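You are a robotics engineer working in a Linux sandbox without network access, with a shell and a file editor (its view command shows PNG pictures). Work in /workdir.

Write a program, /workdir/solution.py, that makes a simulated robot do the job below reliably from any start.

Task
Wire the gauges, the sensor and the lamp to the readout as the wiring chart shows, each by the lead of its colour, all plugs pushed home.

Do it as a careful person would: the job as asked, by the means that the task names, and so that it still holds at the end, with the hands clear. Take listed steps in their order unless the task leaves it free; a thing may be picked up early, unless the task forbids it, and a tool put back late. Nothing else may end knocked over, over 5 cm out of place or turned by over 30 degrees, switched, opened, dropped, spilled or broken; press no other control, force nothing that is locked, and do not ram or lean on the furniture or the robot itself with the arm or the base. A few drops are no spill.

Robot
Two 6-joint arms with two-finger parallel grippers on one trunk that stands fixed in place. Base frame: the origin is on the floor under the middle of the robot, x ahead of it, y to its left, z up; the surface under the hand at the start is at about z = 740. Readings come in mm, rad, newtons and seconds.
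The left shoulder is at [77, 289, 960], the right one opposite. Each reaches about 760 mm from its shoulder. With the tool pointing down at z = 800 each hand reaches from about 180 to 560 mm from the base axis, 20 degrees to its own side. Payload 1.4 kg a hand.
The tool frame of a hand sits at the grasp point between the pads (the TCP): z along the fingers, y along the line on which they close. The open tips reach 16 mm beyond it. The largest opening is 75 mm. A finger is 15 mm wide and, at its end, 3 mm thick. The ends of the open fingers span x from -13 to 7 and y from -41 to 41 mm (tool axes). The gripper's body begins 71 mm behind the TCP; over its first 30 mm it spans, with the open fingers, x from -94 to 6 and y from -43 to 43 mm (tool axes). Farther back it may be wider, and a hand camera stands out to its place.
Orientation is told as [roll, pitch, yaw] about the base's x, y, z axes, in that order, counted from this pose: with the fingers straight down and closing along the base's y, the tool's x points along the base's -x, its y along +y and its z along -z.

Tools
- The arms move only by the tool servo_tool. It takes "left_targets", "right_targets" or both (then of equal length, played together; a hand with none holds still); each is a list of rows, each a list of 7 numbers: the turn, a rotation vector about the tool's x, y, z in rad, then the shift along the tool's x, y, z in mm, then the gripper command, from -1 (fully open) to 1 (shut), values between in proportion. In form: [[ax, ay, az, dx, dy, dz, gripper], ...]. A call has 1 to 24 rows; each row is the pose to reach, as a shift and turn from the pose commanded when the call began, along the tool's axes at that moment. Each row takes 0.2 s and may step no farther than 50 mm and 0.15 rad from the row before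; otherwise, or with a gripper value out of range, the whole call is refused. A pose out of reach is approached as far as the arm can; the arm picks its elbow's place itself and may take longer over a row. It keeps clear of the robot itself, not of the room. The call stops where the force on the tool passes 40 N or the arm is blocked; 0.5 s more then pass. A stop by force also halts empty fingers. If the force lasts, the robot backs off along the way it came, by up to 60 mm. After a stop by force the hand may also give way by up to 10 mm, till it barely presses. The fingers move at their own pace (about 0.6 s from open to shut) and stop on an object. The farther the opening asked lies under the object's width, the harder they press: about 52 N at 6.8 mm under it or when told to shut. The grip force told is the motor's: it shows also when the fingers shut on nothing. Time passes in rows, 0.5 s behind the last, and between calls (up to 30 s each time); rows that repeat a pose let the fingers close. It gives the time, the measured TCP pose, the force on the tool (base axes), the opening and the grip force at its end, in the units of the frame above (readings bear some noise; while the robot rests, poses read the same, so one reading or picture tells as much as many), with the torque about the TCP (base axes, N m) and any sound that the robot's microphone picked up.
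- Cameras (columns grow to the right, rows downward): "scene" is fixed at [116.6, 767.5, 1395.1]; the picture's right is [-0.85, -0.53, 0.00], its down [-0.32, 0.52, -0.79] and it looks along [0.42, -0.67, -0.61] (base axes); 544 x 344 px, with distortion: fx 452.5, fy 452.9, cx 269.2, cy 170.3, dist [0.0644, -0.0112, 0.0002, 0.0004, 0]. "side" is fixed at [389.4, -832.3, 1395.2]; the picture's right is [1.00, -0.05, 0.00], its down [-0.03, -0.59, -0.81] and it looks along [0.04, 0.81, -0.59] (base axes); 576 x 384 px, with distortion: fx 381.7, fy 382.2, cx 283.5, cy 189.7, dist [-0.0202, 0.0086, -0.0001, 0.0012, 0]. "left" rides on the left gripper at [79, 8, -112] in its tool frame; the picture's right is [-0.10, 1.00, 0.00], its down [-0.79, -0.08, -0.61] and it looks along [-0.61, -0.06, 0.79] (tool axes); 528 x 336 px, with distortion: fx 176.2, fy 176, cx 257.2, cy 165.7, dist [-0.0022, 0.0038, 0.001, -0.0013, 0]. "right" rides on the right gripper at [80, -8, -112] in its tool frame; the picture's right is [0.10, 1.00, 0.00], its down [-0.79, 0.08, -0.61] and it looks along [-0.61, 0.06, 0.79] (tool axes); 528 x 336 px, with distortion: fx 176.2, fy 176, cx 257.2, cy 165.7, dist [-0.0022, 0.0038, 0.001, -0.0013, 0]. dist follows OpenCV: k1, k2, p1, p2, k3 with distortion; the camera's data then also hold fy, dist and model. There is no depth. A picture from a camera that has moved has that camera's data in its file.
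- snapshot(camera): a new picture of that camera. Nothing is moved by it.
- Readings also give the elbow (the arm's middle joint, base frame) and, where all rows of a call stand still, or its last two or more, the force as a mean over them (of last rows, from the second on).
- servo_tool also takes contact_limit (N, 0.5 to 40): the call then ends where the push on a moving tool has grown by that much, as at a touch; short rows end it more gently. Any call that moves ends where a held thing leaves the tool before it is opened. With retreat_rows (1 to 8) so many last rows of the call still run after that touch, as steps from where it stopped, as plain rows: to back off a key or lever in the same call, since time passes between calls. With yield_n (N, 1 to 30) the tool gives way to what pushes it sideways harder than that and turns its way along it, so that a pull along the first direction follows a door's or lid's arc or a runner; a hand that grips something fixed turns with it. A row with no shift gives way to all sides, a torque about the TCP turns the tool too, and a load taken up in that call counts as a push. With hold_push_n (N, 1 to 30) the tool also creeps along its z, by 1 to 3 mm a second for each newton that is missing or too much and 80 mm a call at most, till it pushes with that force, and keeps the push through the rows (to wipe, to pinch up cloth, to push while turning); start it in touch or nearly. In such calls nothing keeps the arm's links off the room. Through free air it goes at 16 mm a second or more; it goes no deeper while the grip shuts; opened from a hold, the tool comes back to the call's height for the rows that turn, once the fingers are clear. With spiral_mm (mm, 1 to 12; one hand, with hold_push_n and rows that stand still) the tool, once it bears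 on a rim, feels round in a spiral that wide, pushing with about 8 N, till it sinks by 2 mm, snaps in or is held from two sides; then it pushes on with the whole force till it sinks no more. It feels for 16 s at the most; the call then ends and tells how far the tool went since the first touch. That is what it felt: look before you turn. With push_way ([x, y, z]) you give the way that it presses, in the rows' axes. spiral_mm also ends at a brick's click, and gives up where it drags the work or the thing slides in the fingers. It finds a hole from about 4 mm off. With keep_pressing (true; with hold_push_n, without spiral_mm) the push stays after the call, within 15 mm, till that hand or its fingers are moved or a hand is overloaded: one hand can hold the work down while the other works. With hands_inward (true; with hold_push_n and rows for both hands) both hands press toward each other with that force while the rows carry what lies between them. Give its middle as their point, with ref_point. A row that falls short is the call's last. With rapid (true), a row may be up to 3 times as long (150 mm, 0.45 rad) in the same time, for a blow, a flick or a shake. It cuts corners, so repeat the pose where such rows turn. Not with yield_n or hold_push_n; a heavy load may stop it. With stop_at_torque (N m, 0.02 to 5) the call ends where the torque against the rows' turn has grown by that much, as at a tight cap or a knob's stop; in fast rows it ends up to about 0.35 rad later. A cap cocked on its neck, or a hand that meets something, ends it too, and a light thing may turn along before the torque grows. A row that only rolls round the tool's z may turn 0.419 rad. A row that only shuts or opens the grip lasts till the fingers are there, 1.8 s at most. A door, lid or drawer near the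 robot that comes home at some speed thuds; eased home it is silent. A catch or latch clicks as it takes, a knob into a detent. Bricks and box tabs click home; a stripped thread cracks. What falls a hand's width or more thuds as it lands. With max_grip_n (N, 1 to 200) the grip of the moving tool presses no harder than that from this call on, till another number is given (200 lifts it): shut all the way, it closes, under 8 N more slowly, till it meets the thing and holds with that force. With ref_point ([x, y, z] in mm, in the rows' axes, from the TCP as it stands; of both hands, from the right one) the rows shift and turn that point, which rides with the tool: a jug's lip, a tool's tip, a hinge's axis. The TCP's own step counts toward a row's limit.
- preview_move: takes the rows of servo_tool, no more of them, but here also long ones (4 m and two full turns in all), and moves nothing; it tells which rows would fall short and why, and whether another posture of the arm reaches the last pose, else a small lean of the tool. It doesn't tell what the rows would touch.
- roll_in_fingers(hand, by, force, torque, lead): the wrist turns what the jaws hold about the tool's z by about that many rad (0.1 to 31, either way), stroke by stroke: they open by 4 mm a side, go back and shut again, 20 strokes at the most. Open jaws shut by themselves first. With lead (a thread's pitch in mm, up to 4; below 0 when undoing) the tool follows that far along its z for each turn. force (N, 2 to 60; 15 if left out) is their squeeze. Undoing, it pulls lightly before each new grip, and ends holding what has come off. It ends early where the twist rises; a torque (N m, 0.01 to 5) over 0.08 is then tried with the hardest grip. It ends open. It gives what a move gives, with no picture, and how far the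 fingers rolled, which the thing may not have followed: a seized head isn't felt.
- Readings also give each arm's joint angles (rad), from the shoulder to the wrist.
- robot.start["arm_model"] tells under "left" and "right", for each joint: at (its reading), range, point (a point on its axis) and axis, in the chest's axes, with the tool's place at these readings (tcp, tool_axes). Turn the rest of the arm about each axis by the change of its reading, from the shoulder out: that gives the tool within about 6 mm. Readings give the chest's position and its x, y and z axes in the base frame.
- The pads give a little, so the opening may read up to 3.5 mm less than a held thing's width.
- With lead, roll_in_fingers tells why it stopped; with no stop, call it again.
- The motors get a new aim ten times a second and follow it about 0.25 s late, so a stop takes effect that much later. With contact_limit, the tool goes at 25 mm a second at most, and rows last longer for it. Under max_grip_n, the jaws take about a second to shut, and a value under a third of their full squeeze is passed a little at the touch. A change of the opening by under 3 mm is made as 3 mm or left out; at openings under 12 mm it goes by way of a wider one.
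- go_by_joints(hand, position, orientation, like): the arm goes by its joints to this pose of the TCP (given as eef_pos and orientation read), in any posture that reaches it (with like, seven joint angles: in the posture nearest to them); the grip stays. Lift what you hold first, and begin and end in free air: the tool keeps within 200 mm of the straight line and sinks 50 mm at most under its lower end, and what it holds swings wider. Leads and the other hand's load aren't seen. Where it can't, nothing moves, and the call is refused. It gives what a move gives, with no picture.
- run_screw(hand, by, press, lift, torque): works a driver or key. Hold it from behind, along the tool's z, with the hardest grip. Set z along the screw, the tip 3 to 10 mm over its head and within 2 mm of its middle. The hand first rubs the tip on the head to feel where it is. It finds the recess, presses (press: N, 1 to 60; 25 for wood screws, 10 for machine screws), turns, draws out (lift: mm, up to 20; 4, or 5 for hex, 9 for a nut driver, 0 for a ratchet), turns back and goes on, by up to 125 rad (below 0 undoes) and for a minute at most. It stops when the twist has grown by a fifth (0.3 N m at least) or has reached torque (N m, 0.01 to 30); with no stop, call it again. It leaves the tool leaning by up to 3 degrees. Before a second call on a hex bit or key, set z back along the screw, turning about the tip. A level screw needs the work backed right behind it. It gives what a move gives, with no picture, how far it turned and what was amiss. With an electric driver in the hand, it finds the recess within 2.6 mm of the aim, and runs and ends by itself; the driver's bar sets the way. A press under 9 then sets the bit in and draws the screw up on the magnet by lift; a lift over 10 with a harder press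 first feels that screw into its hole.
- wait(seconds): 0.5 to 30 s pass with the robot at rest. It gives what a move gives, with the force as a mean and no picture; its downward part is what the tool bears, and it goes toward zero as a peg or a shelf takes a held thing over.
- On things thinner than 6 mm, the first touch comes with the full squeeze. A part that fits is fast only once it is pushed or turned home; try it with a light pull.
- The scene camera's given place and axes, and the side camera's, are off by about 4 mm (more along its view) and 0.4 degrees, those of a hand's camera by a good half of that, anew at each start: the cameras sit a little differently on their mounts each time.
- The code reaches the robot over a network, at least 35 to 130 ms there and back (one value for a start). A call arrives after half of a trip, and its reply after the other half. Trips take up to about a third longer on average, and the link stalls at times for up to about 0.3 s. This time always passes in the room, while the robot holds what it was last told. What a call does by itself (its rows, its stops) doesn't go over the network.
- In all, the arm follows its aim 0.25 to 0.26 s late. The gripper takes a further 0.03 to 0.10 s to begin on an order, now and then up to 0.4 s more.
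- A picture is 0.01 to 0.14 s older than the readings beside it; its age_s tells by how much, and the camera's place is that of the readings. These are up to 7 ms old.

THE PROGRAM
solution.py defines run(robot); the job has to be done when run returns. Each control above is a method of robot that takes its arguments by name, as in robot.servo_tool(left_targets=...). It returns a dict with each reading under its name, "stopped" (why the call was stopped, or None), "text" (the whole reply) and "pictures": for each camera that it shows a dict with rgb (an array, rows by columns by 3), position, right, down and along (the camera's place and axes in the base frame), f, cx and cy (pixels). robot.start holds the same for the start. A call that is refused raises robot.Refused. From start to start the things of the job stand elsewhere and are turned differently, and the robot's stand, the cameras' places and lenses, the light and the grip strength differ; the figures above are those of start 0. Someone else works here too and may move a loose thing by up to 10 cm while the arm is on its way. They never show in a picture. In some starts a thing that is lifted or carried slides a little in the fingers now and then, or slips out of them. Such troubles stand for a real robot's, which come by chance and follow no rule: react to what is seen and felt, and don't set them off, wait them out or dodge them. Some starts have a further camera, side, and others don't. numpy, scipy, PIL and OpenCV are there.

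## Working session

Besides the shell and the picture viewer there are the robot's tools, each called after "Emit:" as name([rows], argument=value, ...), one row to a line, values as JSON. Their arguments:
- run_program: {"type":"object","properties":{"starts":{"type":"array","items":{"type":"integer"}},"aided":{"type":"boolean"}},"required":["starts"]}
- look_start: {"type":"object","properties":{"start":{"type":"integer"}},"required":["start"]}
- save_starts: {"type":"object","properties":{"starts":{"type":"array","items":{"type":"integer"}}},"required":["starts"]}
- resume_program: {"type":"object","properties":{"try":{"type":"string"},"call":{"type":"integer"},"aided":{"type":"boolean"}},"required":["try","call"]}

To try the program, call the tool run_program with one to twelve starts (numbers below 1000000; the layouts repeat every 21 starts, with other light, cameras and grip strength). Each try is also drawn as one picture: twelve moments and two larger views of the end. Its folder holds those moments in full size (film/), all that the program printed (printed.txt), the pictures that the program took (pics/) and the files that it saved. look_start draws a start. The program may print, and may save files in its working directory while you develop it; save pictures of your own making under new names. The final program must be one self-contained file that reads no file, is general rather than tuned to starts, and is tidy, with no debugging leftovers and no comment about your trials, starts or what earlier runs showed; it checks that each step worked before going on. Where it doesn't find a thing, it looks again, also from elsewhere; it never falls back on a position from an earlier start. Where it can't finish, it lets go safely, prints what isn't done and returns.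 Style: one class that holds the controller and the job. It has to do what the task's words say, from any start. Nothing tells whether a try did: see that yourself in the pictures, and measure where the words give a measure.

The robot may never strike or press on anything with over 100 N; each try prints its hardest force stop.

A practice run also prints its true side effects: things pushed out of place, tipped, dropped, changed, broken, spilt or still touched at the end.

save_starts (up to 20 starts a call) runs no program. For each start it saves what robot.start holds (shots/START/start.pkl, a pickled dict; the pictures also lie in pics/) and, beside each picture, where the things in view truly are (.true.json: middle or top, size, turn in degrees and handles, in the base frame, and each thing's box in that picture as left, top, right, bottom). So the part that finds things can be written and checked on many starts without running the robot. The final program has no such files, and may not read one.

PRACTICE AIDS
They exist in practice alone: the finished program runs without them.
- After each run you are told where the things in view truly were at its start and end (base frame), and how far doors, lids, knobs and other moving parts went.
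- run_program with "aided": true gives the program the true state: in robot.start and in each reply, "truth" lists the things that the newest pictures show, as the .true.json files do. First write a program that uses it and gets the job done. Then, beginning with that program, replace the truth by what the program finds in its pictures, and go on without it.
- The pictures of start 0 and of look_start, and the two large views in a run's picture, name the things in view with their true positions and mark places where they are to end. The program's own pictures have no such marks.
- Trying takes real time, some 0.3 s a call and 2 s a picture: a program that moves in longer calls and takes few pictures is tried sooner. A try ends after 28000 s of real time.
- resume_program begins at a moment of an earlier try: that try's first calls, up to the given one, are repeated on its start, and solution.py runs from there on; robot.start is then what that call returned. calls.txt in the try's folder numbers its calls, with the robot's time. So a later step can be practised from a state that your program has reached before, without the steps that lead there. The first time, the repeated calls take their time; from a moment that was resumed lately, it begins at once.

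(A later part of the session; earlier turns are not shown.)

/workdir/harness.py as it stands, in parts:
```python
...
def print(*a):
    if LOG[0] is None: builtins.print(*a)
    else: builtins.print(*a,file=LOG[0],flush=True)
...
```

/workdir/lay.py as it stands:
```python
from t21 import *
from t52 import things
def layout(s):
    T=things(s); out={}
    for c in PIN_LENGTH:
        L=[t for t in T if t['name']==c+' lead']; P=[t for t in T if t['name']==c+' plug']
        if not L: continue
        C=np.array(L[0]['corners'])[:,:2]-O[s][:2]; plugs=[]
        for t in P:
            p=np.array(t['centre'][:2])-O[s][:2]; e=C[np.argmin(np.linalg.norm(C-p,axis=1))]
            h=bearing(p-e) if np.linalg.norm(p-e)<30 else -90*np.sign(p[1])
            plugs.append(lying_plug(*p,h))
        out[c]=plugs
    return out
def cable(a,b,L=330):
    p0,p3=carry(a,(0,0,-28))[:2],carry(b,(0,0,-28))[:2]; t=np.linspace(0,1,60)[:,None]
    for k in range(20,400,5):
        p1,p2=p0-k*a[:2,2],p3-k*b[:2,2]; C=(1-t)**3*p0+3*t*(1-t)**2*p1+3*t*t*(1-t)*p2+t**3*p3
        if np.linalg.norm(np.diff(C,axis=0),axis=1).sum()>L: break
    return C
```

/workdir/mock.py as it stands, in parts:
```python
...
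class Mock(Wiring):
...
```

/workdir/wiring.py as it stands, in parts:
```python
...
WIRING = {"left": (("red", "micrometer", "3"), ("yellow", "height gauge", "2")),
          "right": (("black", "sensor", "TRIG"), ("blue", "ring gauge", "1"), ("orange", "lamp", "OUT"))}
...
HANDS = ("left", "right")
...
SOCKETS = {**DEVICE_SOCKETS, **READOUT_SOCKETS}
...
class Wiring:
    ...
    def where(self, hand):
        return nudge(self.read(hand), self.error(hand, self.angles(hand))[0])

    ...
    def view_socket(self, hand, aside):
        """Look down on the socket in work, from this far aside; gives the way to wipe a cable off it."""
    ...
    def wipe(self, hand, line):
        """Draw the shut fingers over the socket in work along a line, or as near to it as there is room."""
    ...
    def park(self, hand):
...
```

```bash
cd /workdir; cat > t88.py <<'E'
import sys; sys.argv=sys.argv[:1]
from mock import *
import inspect
from multiprocessing import Pool
def one(n):
    m=Mock(n,0); out=[]; seen=[]
    wiring.cable_by_socket=lambda v,name: seen.append(1)
    for h in HANDS: m.park(h)
    for hand in HANDS:
        for c,dev,sock in WIRING[hand]:
            m.colour=c; m.seated[dev]=c; m.target=sock; m.w=0; s=''; t0=time.process_time(); worst=0
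            for a in range(0,360,45):
                way=np.array([np.cos(np.radians(a)),np.sin(np.radians(a))]); m.log=[]; seen.clear()
                try:
                    m.view_socket(hand,np.zeros(2)); m.view_socket(hand,-70*way); r=m.rows; t0=time.process_time(); m.wipe(hand,55*way); worst=max(worst,time.process_time()-t0)
                    d=m.where(hand)[:2,3]-SOCKETS[sock][:2]
                    s+=('%d'%len(seen) if len(seen)<2 else '')+('.' if m.rows>r else 'X')+('!'+m.log[0] if m.log else '')
                except Trouble as e: s+='T'
            out.append(f'{sock}:{s}({worst:.1f})'); m.seated[sock]=c
        m.park(hand)
    return n,out
with Pool(4) as p:
    for r in p.map(one,range(21)): print(*r)
E
nproc; time python t88.py
```

```text
2
0 ['3:.!HIT-3@wipe1649.!HIT-3@wipe1649.!HIT-3@wipe1649.!HIT-3@wipe1649.!HIT-3@wipe1649.!HIT-3@wipe1649.!HIT-3@wipe1649.!HIT-3@wipe1649(0.1)', '2:.!HIT-3@wipe1649.!HIT-3@wipe1649.!HIT-3@wipe1649.!HIT-3@wipe1649.!HIT-3@wipe1649.!HIT-3@wipe1649.!HIT-3@wipe1649.!HIT-3@wipe1649(0.7)', 'TRIG:.!HIT-3@wipe1649.!HIT-3@wipe1649.!HIT-3@wipe1649.!HIT-3@wipe1649.!HIT-3@wipe1649.!HIT-3@wipe1649.!HIT-2@wipe1649.!HIT-3@wipe1649(0.7)', '1:.!HIT-3@wipe1649.!HIT-3@wipe1649.!HIT-4@wipe1649.!HIT-3@wipe16491.!HIT-3@wipe16491.!HIT-3@wipe16491.!HIT-3@wipe1649.!HIT-3@wipe1649(0.5)', 'OUT:.!HIT-3@wipe1649.!HIT-3@wipe1649.!HIT-3@wipe1649.!HIT-3@wipe1649.!HIT-3@wipe1649.!HIT-3@wipe1649.!HIT-3@wipe1649.!HIT-3@wipe1649(0.7)']
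1 ['3:.!HIT-3@wipe1649.!HIT-3@wipe16491.!HIT-3@wipe16491.!HIT-3@wipe16491.!HIT-3@wipe1649.!HIT-3@wipe1649T.!HIT-3@wipe1649(0.2)', '2:.!HIT-3@wipe1649.!HIT-3@wipe16491.!HIT-3@wipe16491.!HIT-4@wipe1649.!HIT-3@wipe1649.!HIT-3@wipe1649.!HIT-3@wipe1649.!HIT-3@wipe1649(0.7)', 'TRIG:.!HIT-3@wipe1649.!HIT-3@wipe1649.!HIT-3@wipe1649.!HIT-3@wipe1649.!HIT-3@wipe1649.!HIT-3@wipe1649.!HIT-3@wipe1649.!HIT-4@wipe1649(0.8)', '1:.!HIT-3@wipe1649.!HIT-4@wipe1649.!HIT-2@wipe1649.!HIT-3@wipe1649.!HIT-3@wipe1649.!HIT-3@wipe1649.!HIT-3@wipe1649.!HIT-3@wipe1649(0.8)', 'OUT:.!HIT-3@wipe1649.!HIT-3@wipe1649.!HIT-3@wipe1649.!HIT-3@wipe1649.!HIT-3@wipe1649.!HIT-3@wipe1649.!HIT-3@wipe1649.!HIT-3@wipe1649(0.7)']
2 ['3:.!HIT-3@wipe1649.!HIT-3@wipe16491.!HIT-3@wipe16491.!HIT-3@wipe16491.!HIT-3@wipe1649.!HIT-3@wipe1649T.!HIT-3@wipe1649(0.2)', '2:.!HIT-3@wipe1649.!HIT-3@wipe16491.!HIT-3@wipe16491.!HIT-4@wipe1649.!HIT-3@wipe1649.!HIT-3@wipe1649.!HIT-3@wipe1649.!HIT-3@wipe1649(0.7)', 'TRIG:.!HIT-3@wipe1649.!HIT-3@wipe1649.!HIT-3@wipe1649.!HIT-3@wipe1649.!HIT-3@wipe1649.!HIT-3@wipe1649.!HIT-3@wipe1649.!HIT-4@wipe1649(0.7)', '1:.!HIT-3@wipe1649.!HIT-4@wipe1649.!HIT-2@wipe1649.!HIT-3@wipe1649.!HIT-3@wipe1649.!HIT-3@wipe1649.!HIT-3@wipe1649.!HIT-3@wipe1649(0.8)', 'OUT:.!HIT-3@wipe1649.!HIT-3@wipe1649.!HIT-3@wipe1649.!HIT-3@wipe1649.!HIT-3@wipe1649.!HIT-3@wipe1649.!HIT-3@wipe1649.!HIT-3@wipe1649(0.8)']
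3 ['3:.!HIT-3@wipe1649.!HIT-3@wipe16491.!HIT-3@wipe16491.!HIT-3@wipe16491.!HIT-3@wipe1649.!HIT-3@wipe1649.!HIT-3@wipe1649.!HIT-3@wipe1649(0.2)', '2:.!HIT-3@wipe1649.!HIT-3@wipe1649.!HIT-2@wipe16491.!HIT-3@wipe16491.!HIT-3@wipe1649.!HIT-3@wipe1649.!HIT-3@wipe1649.!HIT-3@wipe1649(0.8)', 'TRIG:.!HIT-3@wipe1649.!HIT-3@wipe1649.!HIT-3@wipe1649.!HIT-3@wipe1649.!HIT-3@wipe1649.!HIT-3@wipe1649.!HIT-3@wipe1649.!HIT-4@wipe1649(0.7)', '1:.!HIT-3@wipe1649.!HIT-4@wipe1649.!HIT-2@wipe1649.!HIT-3@wipe1649.!HIT-3@wipe16491.!HIT-3@wipe1649.!HIT-3@wipe1649.!HIT-3@wipe1649(0.7)', 'OUT:.!HIT-3@wipe1649.!HIT-3@wipe1649.!HIT-3@wipe1649.!HIT-3@wipe1649.!HIT-3@wipe1649.!HIT-3@wipe1649.!HIT-3@wipe1649.!HIT-3@wipe1649(0.7)']
4 ['3:.!HIT-3@wipe1649.!HIT-3@wipe1649.!HIT-3@wipe16491.!HIT-3@wipe1649.!HIT-3@wipe1649.!HIT-3@wipe1649.!HIT-3@wipe1649.!HIT-3@wipe1649(0.1)', '2:.!HIT-3@wipe1649.!HIT-3@wipe1649.!HIT-3@wipe1649.!HIT-3@wipe1649.!HIT-3@wipe1649.!HIT-3@wipe1649.!HIT-3@wipe1649.!HIT-3@wipe1649(0.7)', 'TRIG:.!HIT-3@wipe1649.!HIT-3@wipe1649.!HIT-3@wipe1649.!HIT-3@wipe1649.!HIT-3@wipe1649.!HIT-3@wipe1649.!HIT-3@wipe1649.!HIT-4@wipe1649(0.7)', '1:.!HIT-3@wipe1649.!HIT-4@wipe1649.!HIT-3@wipe1649.!HIT-3@wipe1649.!HIT-3@wipe1649.!HIT-3@wipe1649.!HIT-3@wipe1649.!HIT-3@wipe1649(0.7)', 'OUT:.!HIT-3@wipe1649.!HIT-3@wipe1649.!HIT-3@wipe1649.!HIT-3@wipe1649.!HIT-3@wipe1649.!HIT-3@wipe1649.!HIT-3@wipe1649.!HIT-4@wipe1649(0.7)']
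5 ['3:.!HIT-3@wipe1649.!HIT-3@wipe16491.!HIT-3@wipe16491.!HIT-3@wipe16491.!HIT-3@wipe1649.!HIT-3@wipe1649.!HIT-3@wipe1649.!HIT-3@wipe1649(0.2)', '2:.!HIT-3@wipe1649.!HIT-3@wipe1649.!HIT-2@wipe16491.!HIT-3@wipe16491.!HIT-3@wipe1649.!HIT-3@wipe1649.!HIT-3@wipe1649.!HIT-3@wipe1649(0.7)', 'TRIG:.!HIT-3@wipe1649.!HIT-3@wipe1649.!HIT-3@wipe1649.!HIT-3@wipe1649.!HIT-3@wipe1649.!HIT-3@wipe1649.!HIT-3@wipe1649.!HIT-4@wipe1649(0.7)', '1:.!HIT-3@wipe1649.!HIT-4@wipe1649.!HIT-2@wipe1649.!HIT-3@wipe1649.!HIT-3@wipe16491.!HIT-3@wipe1649.!HIT-3@wipe1649.!HIT-3@wipe1649(0.8)', 'OUT:.!HIT-3@wipe1649.!HIT-3@wipe1649.!HIT-3@wipe1649.!HIT-3@wipe1649.!HIT-3@wipe1649.!HIT-3@wipe1649.!HIT-3@wipe1649.!HIT-3@wipe1649(0.7)']
6 ['3:.!HIT-3@wipe1649.!HIT-3@wipe1649.!HIT-3@wipe16491.!HIT-3@wipe1649.!HIT-3@wipe1649.!HIT-3@wipe1649.!HIT-3@wipe1649.!HIT-3@wipe1649(0.1)', '2:.!HIT-3@wipe1649.!HIT-3@wipe1649.!HIT-3@wipe1649.!HIT-3@wipe1649.!HIT-3@wipe1649.!HIT-3@wipe1649.!HIT-3@wipe1649.!HIT-3@wipe1649(0.7)', 'TRIG:.!HIT-3@wipe1649.!HIT-3@wipe1649.!HIT-3@wipe1649.!HIT-3@wipe1649.!HIT-3@wipe1649.!HIT-3@wipe1649.!HIT-3@wipe1649.!HIT-3@wipe1649(0.7)', '1:.!HIT-3@wipe1649T.!HIT-3@wipe1649.!HIT-3@wipe16491.!HIT-3@wipe16491.!HIT-3@wipe16491.!HIT-3@wipe1649.!HIT-3@wipe1649(0.5)', 'OUT:.!HIT-3@wipe1649.!HIT-3@wipe1649.!HIT-3@wipe1649.!HIT-3@wipe1649.!HIT-3@wipe1649.!HIT-3@wipe1649.!HIT-3@wipe1649.!HIT-4@wipe1649(0.7)']
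7 ['3:.!HIT-3@wipe1649.!HIT-3@wipe1649.!HIT-3@wipe1649.!HIT-3@wipe1649.!HIT-3@wipe1649.!HIT-3@wipe1649.!HIT-3@wipe1649.!HIT-3@wipe1649(0.1)', '2:.!HIT-3@wipe1649.!HIT-3@wipe1649.!HIT-2@wipe1649.!HIT-3@wipe1649.!HIT-3@wipe1649.!HIT-3@wipe1649.!HIT-3@wipe1649.!HIT-3@wipe1649(0.7)', 'TRIG:.!HIT-3@wipe1649.!HIT-3@wipe1649.!HIT-3@wipe1649.!HIT-3@wipe1649.!HIT-3@wipe1649.!HIT-3@wipe1649.!HIT-3@wipe1649.!HIT-3@wipe1649(0.7)', '1:.!HIT-3@wipe1649.!HIT-3@wipe1649T.!HIT-3@wipe1649.!HIT-3@wipe16491.!HIT-3@wipe1649.!HIT-3@wipe1649.!HIT-3@wipe1649(0.7)', 'OUT:.!HIT-3@wipe1649.!HIT-3@wipe1649.!HIT-3@wipe1649.!HIT-3@wipe1649.!HIT-3@wipe1649.!HIT-3@wipe1649.!HIT-3@wipe1649.!HIT-3@wipe1649(0.8)']
8 ['3:.!HIT-3@wipe1649.!HIT-3@wipe1649.!HIT-3@wipe1649.!HIT-3@wipe1649.!HIT-3@wipe1649.!HIT-3@wipe1649.!HIT-3@wipe1649.!HIT-3@wipe1649(0.1)', '2:.!HIT-3@wipe1649.!HIT-3@wipe1649.!HIT-2@wipe1649.!HIT-3@wipe1649.!HIT-3@wipe1649.!HIT-3@wipe1649.!HIT-3@wipe1649.!HIT-3@wipe1649(0.7)', 'TRIG:.!HIT-3@wipe1649.!HIT-3@wipe1649.!HIT-3@wipe1649.!HIT-3@wipe1649.!HIT-3@wipe1649.!HIT-3@wipe1649.!HIT-3@wipe1649.!HIT-3@wipe1649(0.7)', '1:.!HIT-3@wipe1649.!HIT-3@wipe1649T.!HIT-3@wipe1649.!HIT-3@wipe16491.!HIT-3@wipe1649.!HIT-3@wipe1649.!HIT-3@wipe1649(0.7)', 'OUT:.!HIT-3@wipe1649.!HIT-3@wipe1649.!HIT-3@wipe1649.!HIT-3@wipe1649.!HIT-3@wipe1649.!HIT-3@wipe1649.!HIT-3@wipe1649.!HIT-3@wipe1649(0.7)']
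9 ['3:.!HIT-3@wipe1649.!HIT-3@wipe1649.!HIT-3@wipe1649.!HIT-3@wipe1649.!HIT-3@wipe1649.!HIT-3@wipe1649.!HIT-3@wipe1649.!HIT-3@wipe1649(0.1)', '2:.!HIT-3@wipe1649.!HIT-3@wipe1649.!HIT-2@wipe1649.!HIT-3@wipe1649.!HIT-3@wipe1649.!HIT-3@wipe1649.!HIT-3@wipe1649.!HIT-3@wipe1649(0.7)', 'TRIG:.!HIT-3@wipe1649.!HIT-3@wipe1649.!HIT-3@wipe1649.!HIT-3@wipe1649.!HIT-3@wipe1649.!HIT-4@wipe1649.!HIT-3@wipe1649.!HIT-3@wipe1649(0.7)', '1:.!HIT-3@wipe1649.!HIT-3@wipe1649T.!HIT-3@wipe1649.!HIT-3@wipe16491.!HIT-3@wipe16491.!HIT-3@wipe1649.!HIT-3@wipe1649(0.7)', 'OUT:.!HIT-3@wipe1649.!HIT-3@wipe1649.!HIT-3@wipe1649.!HIT-3@wipe1649.!HIT-3@wipe1649.!HIT-3@wipe1649.!HIT-2@wipe1649.!HIT-3@wipe1649(0.7)']
10 ['3:.!HIT-3@wipe1649.!HIT-3@wipe1649.!HIT-3@wipe16491.!HIT-3@wipe1649.!HIT-3@wipe1649.!HIT-3@wipe1649.!HIT-3@wipe1649.!HIT-3@wipe1649(0.1)', '2:.!HIT-3@wipe1649.!HIT-3@wipe1649.!HIT-3@wipe1649.!HIT-3@wipe1649.!HIT-3@wipe1649.!HIT-3@wipe1649.!HIT-3@wipe1649.!HIT-3@wipe1649(0.7)', 'TRIG:.!HIT-3@wipe1649.!HIT-3@wipe1649.!HIT-3@wipe1649.!HIT-3@wipe1649.!HIT-3@wipe1649.!HIT-3@wipe1649.!HIT-3@wipe1649.!HIT-4@wipe1649(0.7)', '1:.!HIT-3@wipe1649.!HIT-4@wipe1649.!HIT-3@wipe1649.!HIT-3@wipe1649.!HIT-3@wipe1649.!HIT-3@wipe1649.!HIT-3@wipe1649.!HIT-3@wipe1649(0.7)', 'OUT:.!HIT-3@wipe1649.!HIT-3@wipe1649.!HIT-3@wipe1649.!HIT-3@wipe1649.!HIT-3@wipe1649.!HIT-3@wipe1649.!HIT-3@wipe1649.!HIT-4@wipe1649(0.8)']
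11 ['3:.!HIT-3@wipe1649.!HIT-3@wipe1649.!HIT-3@wipe1649.!HIT-3@wipe1649.!HIT-3@wipe1649.!HIT-3@wipe1649.!HIT-3@wipe1649.!HIT-3@wipe1649(0.1)', '2:.!HIT-3@wipe1649.!HIT-3@wipe1649.!HIT-3@wipe1649.!HIT-4@wipe1649.!HIT-3@wipe1649.!HIT-3@wipe1649.!HIT-3@wipe1649.!HIT-3@wipe1649(0.7)', 'TRIG:.!HIT-3@wipe1649.!HIT-3@wipe1649.!HIT-3@wipe1649.!HIT-3@wipe1649.!HIT-3@wipe1649.!HIT-3@wipe1649.!HIT-2@wipe1649.!HIT-3@wipe1649(0.7)', '1:.!HIT-3@wipe1649.!HIT-3@wipe1649.!HIT-4@wipe1649.!HIT-3@wipe1649.!HIT-3@wipe1649.!HIT-3@wipe1649.!HIT-3@wipe1649.!HIT-3@wipe1649(0.7)', 'OUT:.!HIT-3@wipe1649.!HIT-3@wipe1649.!HIT-3@wipe1649.!HIT-3@wipe1649.!HIT-3@wipe1649.!HIT-3@wipe1649.!HIT-3@wipe1649.!HIT-3@wipe1649(0.7)']
12 ['3:.!HIT-3@wipe1649.!HIT-3@wipe1649.!HIT-3@wipe1649.!HIT-3@wipe1649.!HIT-3@wipe1649.!HIT-3@wipe1649.!HIT-3@wipe1649.!HIT-3@wipe1649(0.1)', '2:.!HIT-3@wipe1649.!HIT-4@wipe1649.!HIT-3@wipe1649.!HIT-3@wipe1649.!HIT-3@wipe1649.!HIT-3@wipe1649.!HIT-3@wipe1649.!HIT-3@wipe1649(0.7)', 'TRIG:.!HIT-3@wipe1649.!HIT-3@wipe1649.!HIT-3@wipe1649.!HIT-3@wipe1649.!HIT-3@wipe1649.!HIT-4@wipe1649.!HIT-3@wipe1649.!HIT-3@wipe1649(0.7)', '1:T1X1.!HIT-3@wipe1649TTT0.!HIT-3@wipe16490.!HIT-3@wipe1649(0.6)', 'OUT:.!HIT-3@wipe1649.!HIT-3@wipe1649.!HIT-3@wipe1649.!HIT-3@wipe1649.!HIT-3@wipe1649.!HIT-3@wipe1649.!HIT-2@wipe1649.!HIT-3@wipe1649(0.7)']
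13 ['3:.!HIT-3@wipe1649.!HIT-3@wipe16491.!HIT-3@wipe16491.!HIT-3@wipe16491.!HIT-3@wipe1649.!HIT-3@wipe1649.!HIT-3@wipe1649.!HIT-3@wipe1649(0.2)', '2:.!HIT-3@wipe1649.!HIT-3@wipe1649.!HIT-2@wipe16491.!HIT-3@wipe16491.!HIT-3@wipe1649.!HIT-3@wipe1649.!HIT-3@wipe1649.!HIT-3@wipe1649(0.7)', 'TRIG:.!HIT-3@wipe1649.!HIT-3@wipe1649.!HIT-3@wipe1649.!HIT-3@wipe1649.!HIT-3@wipe1649.!HIT-3@wipe1649.!HIT-3@wipe1649.!HIT-4@wipe1649(0.7)', '1:.!HIT-3@wipe1649.!HIT-4@wipe1649.!HIT-2@wipe1649.!HIT-3@wipe1649.!HIT-3@wipe16491.!HIT-3@wipe1649.!HIT-3@wipe1649.!HIT-3@wipe1649(0.7)', 'OUT:.!HIT-3@wipe1649.!HIT-3@wipe1649.!HIT-3@wipe1649.!HIT-3@wipe1649.!HIT-3@wipe1649.!HIT-3@wipe1649.!HIT-3@wipe1649.!HIT-3@wipe1649(0.7)']
14 ['3:.!HIT-3@wipe1649.!HIT-3@wipe1649.!HIT-3@wipe1649.!HIT-3@wipe1649.!HIT-3@wipe1649.!HIT-3@wipe1649.!HIT-3@wipe1649.!HIT-3@wipe1649(0.1)', '2:.!HIT-3@wipe1649.!HIT-3@wipe1649.!HIT-3@wipe1649.!HIT-3@wipe1649.!HIT-3@wipe1649.!HIT-3@wipe1649.!HIT-3@wipe1649.!HIT-3@wipe1649(0.7)', 'TRIG:.!HIT-3@wipe1649.!HIT-3@wipe1649.!HIT-3@wipe1649.!HIT-3@wipe1649.!HIT-3@wipe1649.!HIT-3@wipe1649.!HIT-2@wipe1649.!HIT-3@wipe1649(0.7)', '1:.!HIT-3@wipe1649T.!HIT-4@wipe1649.!HIT-3@wipe16491.!HIT-3@wipe16491.!HIT-3@wipe16491.!HIT-3@wipe1649.!HIT-3@wipe1649(0.5)', 'OUT:.!HIT-3@wipe1649.!HIT-3@wipe1649.!HIT-3@wipe1649.!HIT-3@wipe1649.!HIT-3@wipe1649.!HIT-3@wipe1649.!HIT-3@wipe1649.!HIT-3@wipe1649(0.7)']
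15 ['3:.!HIT-3@wipe1649.!HIT-3@wipe1649.!HIT-3@wipe16491.!HIT-3@wipe1649.!HIT-3@wipe1649.!HIT-3@wipe1649.!HIT-3@wipe1649.!HIT-3@wipe1649(0.1)', '2:.!HIT-3@wipe1649.!HIT-3@wipe1649.!HIT-3@wipe1649.!HIT-3@wipe1649.!HIT-3@wipe1649.!HIT-3@wipe1649.!HIT-3@wipe1649.!HIT-3@wipe1649(0.7)', 'TRIG:.!HIT-3@wipe1649.!HIT-3@wipe1649.!HIT-3@wipe1649.!HIT-3@wipe1649.!HIT-3@wipe1649.!HIT-3@wipe1649.!HIT-3@wipe1649.!HIT-3@wipe1649(0.7)', '1:.!HIT-3@wipe1649T.!HIT-3@wipe1649.!HIT-3@wipe16491.!HIT-3@wipe16491.!HIT-3@wipe16491.!HIT-3@wipe1649.!HIT-3@wipe1649(0.5)', 'OUT:.!HIT-3@wipe1649.!HIT-3@wipe1649.!HIT-3@wipe1649.!HIT-3@wipe1649.!HIT-3@wipe1649.!HIT-3@wipe1649.!HIT-3@wipe1649.!HIT-4@wipe1649(0.7)']
16 ['3:.!HIT-3@wipe1649.!HIT-3@wipe1649.!HIT-3@wipe16491.!HIT-3@wipe1649.!HIT-3@wipe1649.!HIT-3@wipe1649.!HIT-3@wipe1649.!HIT-3@wipe1649(0.1)', '2:.!HIT-3@wipe1649.!HIT-3@wipe1649.!HIT-3@wipe1649.!HIT-3@wipe1649.!HIT-3@wipe1649.!HIT-3@wipe1649.!HIT-3@wipe1649.!HIT-3@wipe1649(0.7)', 'TRIG:.!HIT-3@wipe1649.!HIT-3@wipe1649.!HIT-3@wipe1649.!HIT-3@wipe1649.!HIT-3@wipe1649.!HIT-3@wipe1649.!HIT-3@wipe1649.!HIT-3@wipe1649(0.8)', '1:.!HIT-3@wipe1649T.!HIT-3@wipe1649.!HIT-3@wipe16491.!HIT-3@wipe16491.!HIT-3@wipe16491.!HIT-3@wipe1649.!HIT-3@wipe1649(0.5)', 'OUT:.!HIT-3@wipe1649.!HIT-3@wipe1649.!HIT-3@wipe1649.!HIT-3@wipe1649.!HIT-3@wipe1649.!HIT-3@wipe1649.!HIT-3@wipe1649.!HIT-4@wipe1649(0.7)']
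17 ['3:.!HIT-3@wipe1649.!HIT-3@wipe1649.!HIT-3@wipe1649.!HIT-3@wipe1649.!HIT-3@wipe1649.!HIT-3@wipe1649.!HIT-3@wipe1649.!HIT-3@wipe1649(0.1)', '2:.!HIT-3@wipe1649.!HIT-4@wipe1649.!HIT-3@wipe1649.!HIT-3@wipe1649.!HIT-3@wipe1649.!HIT-3@wipe1649.!HIT-3@wipe1649.!HIT-3@wipe1649(0.7)', 'TRIG:.!HIT-3@wipe1649.!HIT-3@wipe1649.!HIT-3@wipe1649.!HIT-3@wipe1649.!HIT-3@wipe1649.!HIT-4@wipe1649.!HIT-3@wipe1649.!HIT-3@wipe1649(0.7)', '1:T1X1.!HIT-3@wipe1649TTT0.!HIT-3@wipe16490.!HIT-3@wipe1649(0.6)', 'OUT:.!HIT-3@wipe1649.!HIT-3@wipe1649.!HIT-3@wipe1649.!HIT-3@wipe1649.!HIT-3@wipe1649.!HIT-3@wipe1649.!HIT-2@wipe1649.!HIT-3@wipe1649(0.7)']
18 ['3:.!HIT-3@wipe1649.!HIT-3@wipe1649.!HIT-3@wipe1649.!HIT-3@wipe1649.!HIT-3@wipe1649.!HIT-3@wipe1649.!HIT-3@wipe1649.!HIT-3@wipe1649(0.1)', '2:.!HIT-3@wipe1649.!HIT-4@wipe1649.!HIT-3@wipe1649.!HIT-3@wipe1649.!HIT-3@wipe1649.!HIT-3@wipe1649.!HIT-3@wipe1649.!HIT-3@wipe1649(0.7)', 'TRIG:.!HIT-3@wipe1649.!HIT-3@wipe1649.!HIT-3@wipe1649.!HIT-3@wipe1649.!HIT-3@wipe1649.!HIT-4@wipe1649.!HIT-3@wipe1649.!HIT-3@wipe1649(0.7)', '1:T1X1.!HIT-3@wipe1649TTT0.!HIT-3@wipe16490.!HIT-3@wipe1649(0.6)', 'OUT:.!HIT-3@wipe1649.!HIT-3@wipe1649.!HIT-3@wipe1649.!HIT-3@wipe1649.!HIT-3@wipe1649.!HIT-3@wipe1649.!HIT-2@wipe1649.!HIT-3@wipe1649(0.7)']
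19 ['3:.!HIT-3@wipe1649.!HIT-3@wipe16491.!HIT-3@wipe16491.!HIT-3@wipe1649.!HIT-3@wipe1649.!HIT-3@wipe1649.!HIT-3@wipe1649.!HIT-3@wipe1649(0.1)', '2:.!HIT-3@wipe1649.!HIT-3@wipe1649.!HIT-3@wipe1649.!HIT-4@wipe1649.!HIT-3@wipe1649.!HIT-3@wipe1649.!HIT-3@wipe1649.!HIT-3@wipe1649(0.6)', 'TRIG:.!HIT-3@wipe1649.!HIT-3@wipe1649.!HIT-3@wipe1649.!HIT-3@wipe1649.!HIT-3@wipe1649.!HIT-3@wipe1649.!HIT-3@wipe1649.!HIT-4@wipe1649(0.8)', '1:.!HIT-3@wipe1649.!HIT-4@wipe1649.!HIT-3@wipe1649.!HIT-3@wipe1649.!HIT-3@wipe1649.!HIT-3@wipe1649.!HIT-3@wipe1649.!HIT-3@wipe1649(0.7)', 'OUT:.!HIT-3@wipe1649.!HIT-3@wipe1649.!HIT-3@wipe1649.!HIT-3@wipe1649.!HIT-3@wipe1649.!HIT-3@wipe1649.!HIT-3@wipe1649.!HIT-3@wipe1649(0.7)']
20 ['3:.!HIT-3@wipe1649.!HIT-3@wipe1649.!HIT-3@wipe1649.!HIT-3@wipe1649.!HIT-3@wipe1649.!HIT-3@wipe1649.!HIT-3@wipe1649.!HIT-3@wipe1649(0.1)', '2:.!HIT-3@wipe1649.!HIT-3@wipe1649.!HIT-3@wipe1649.!HIT-3@wipe1649.!HIT-3@wipe1649.!HIT-3@wipe1649.!HIT-3@wipe1649.!HIT-3@wipe1649(0.8)', 'TRIG:.!HIT-3@wipe1649.!HIT-3@wipe1649.!HIT-3@wipe1649.!HIT-3@wipe1649.!HIT-3@wipe1649.!HIT-3@wipe1649.!HIT-2@wipe1649.!HIT-3@wipe1649(0.7)', '1:.!HIT-3@wipe1649T.!HIT-4@wipe1649.!HIT-3@wipe16491.!HIT-3@wipe16491.!HIT-3@wipe16491.!HIT-3@wipe1649.!HIT-3@wipe1649(0.5)', 'OUT:.!HIT-3@wipe1649.!HIT-3@wipe1649.!HIT-3@wipe1649.!HIT-3@wipe1649.!HIT-3@wipe1649.!HIT-3@wipe1649.!HIT-3@wipe1649.!HIT-3@wipe1649(0.7)']
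real	1m52.625s
user	3m41.142s
sys	0m0.450s
```

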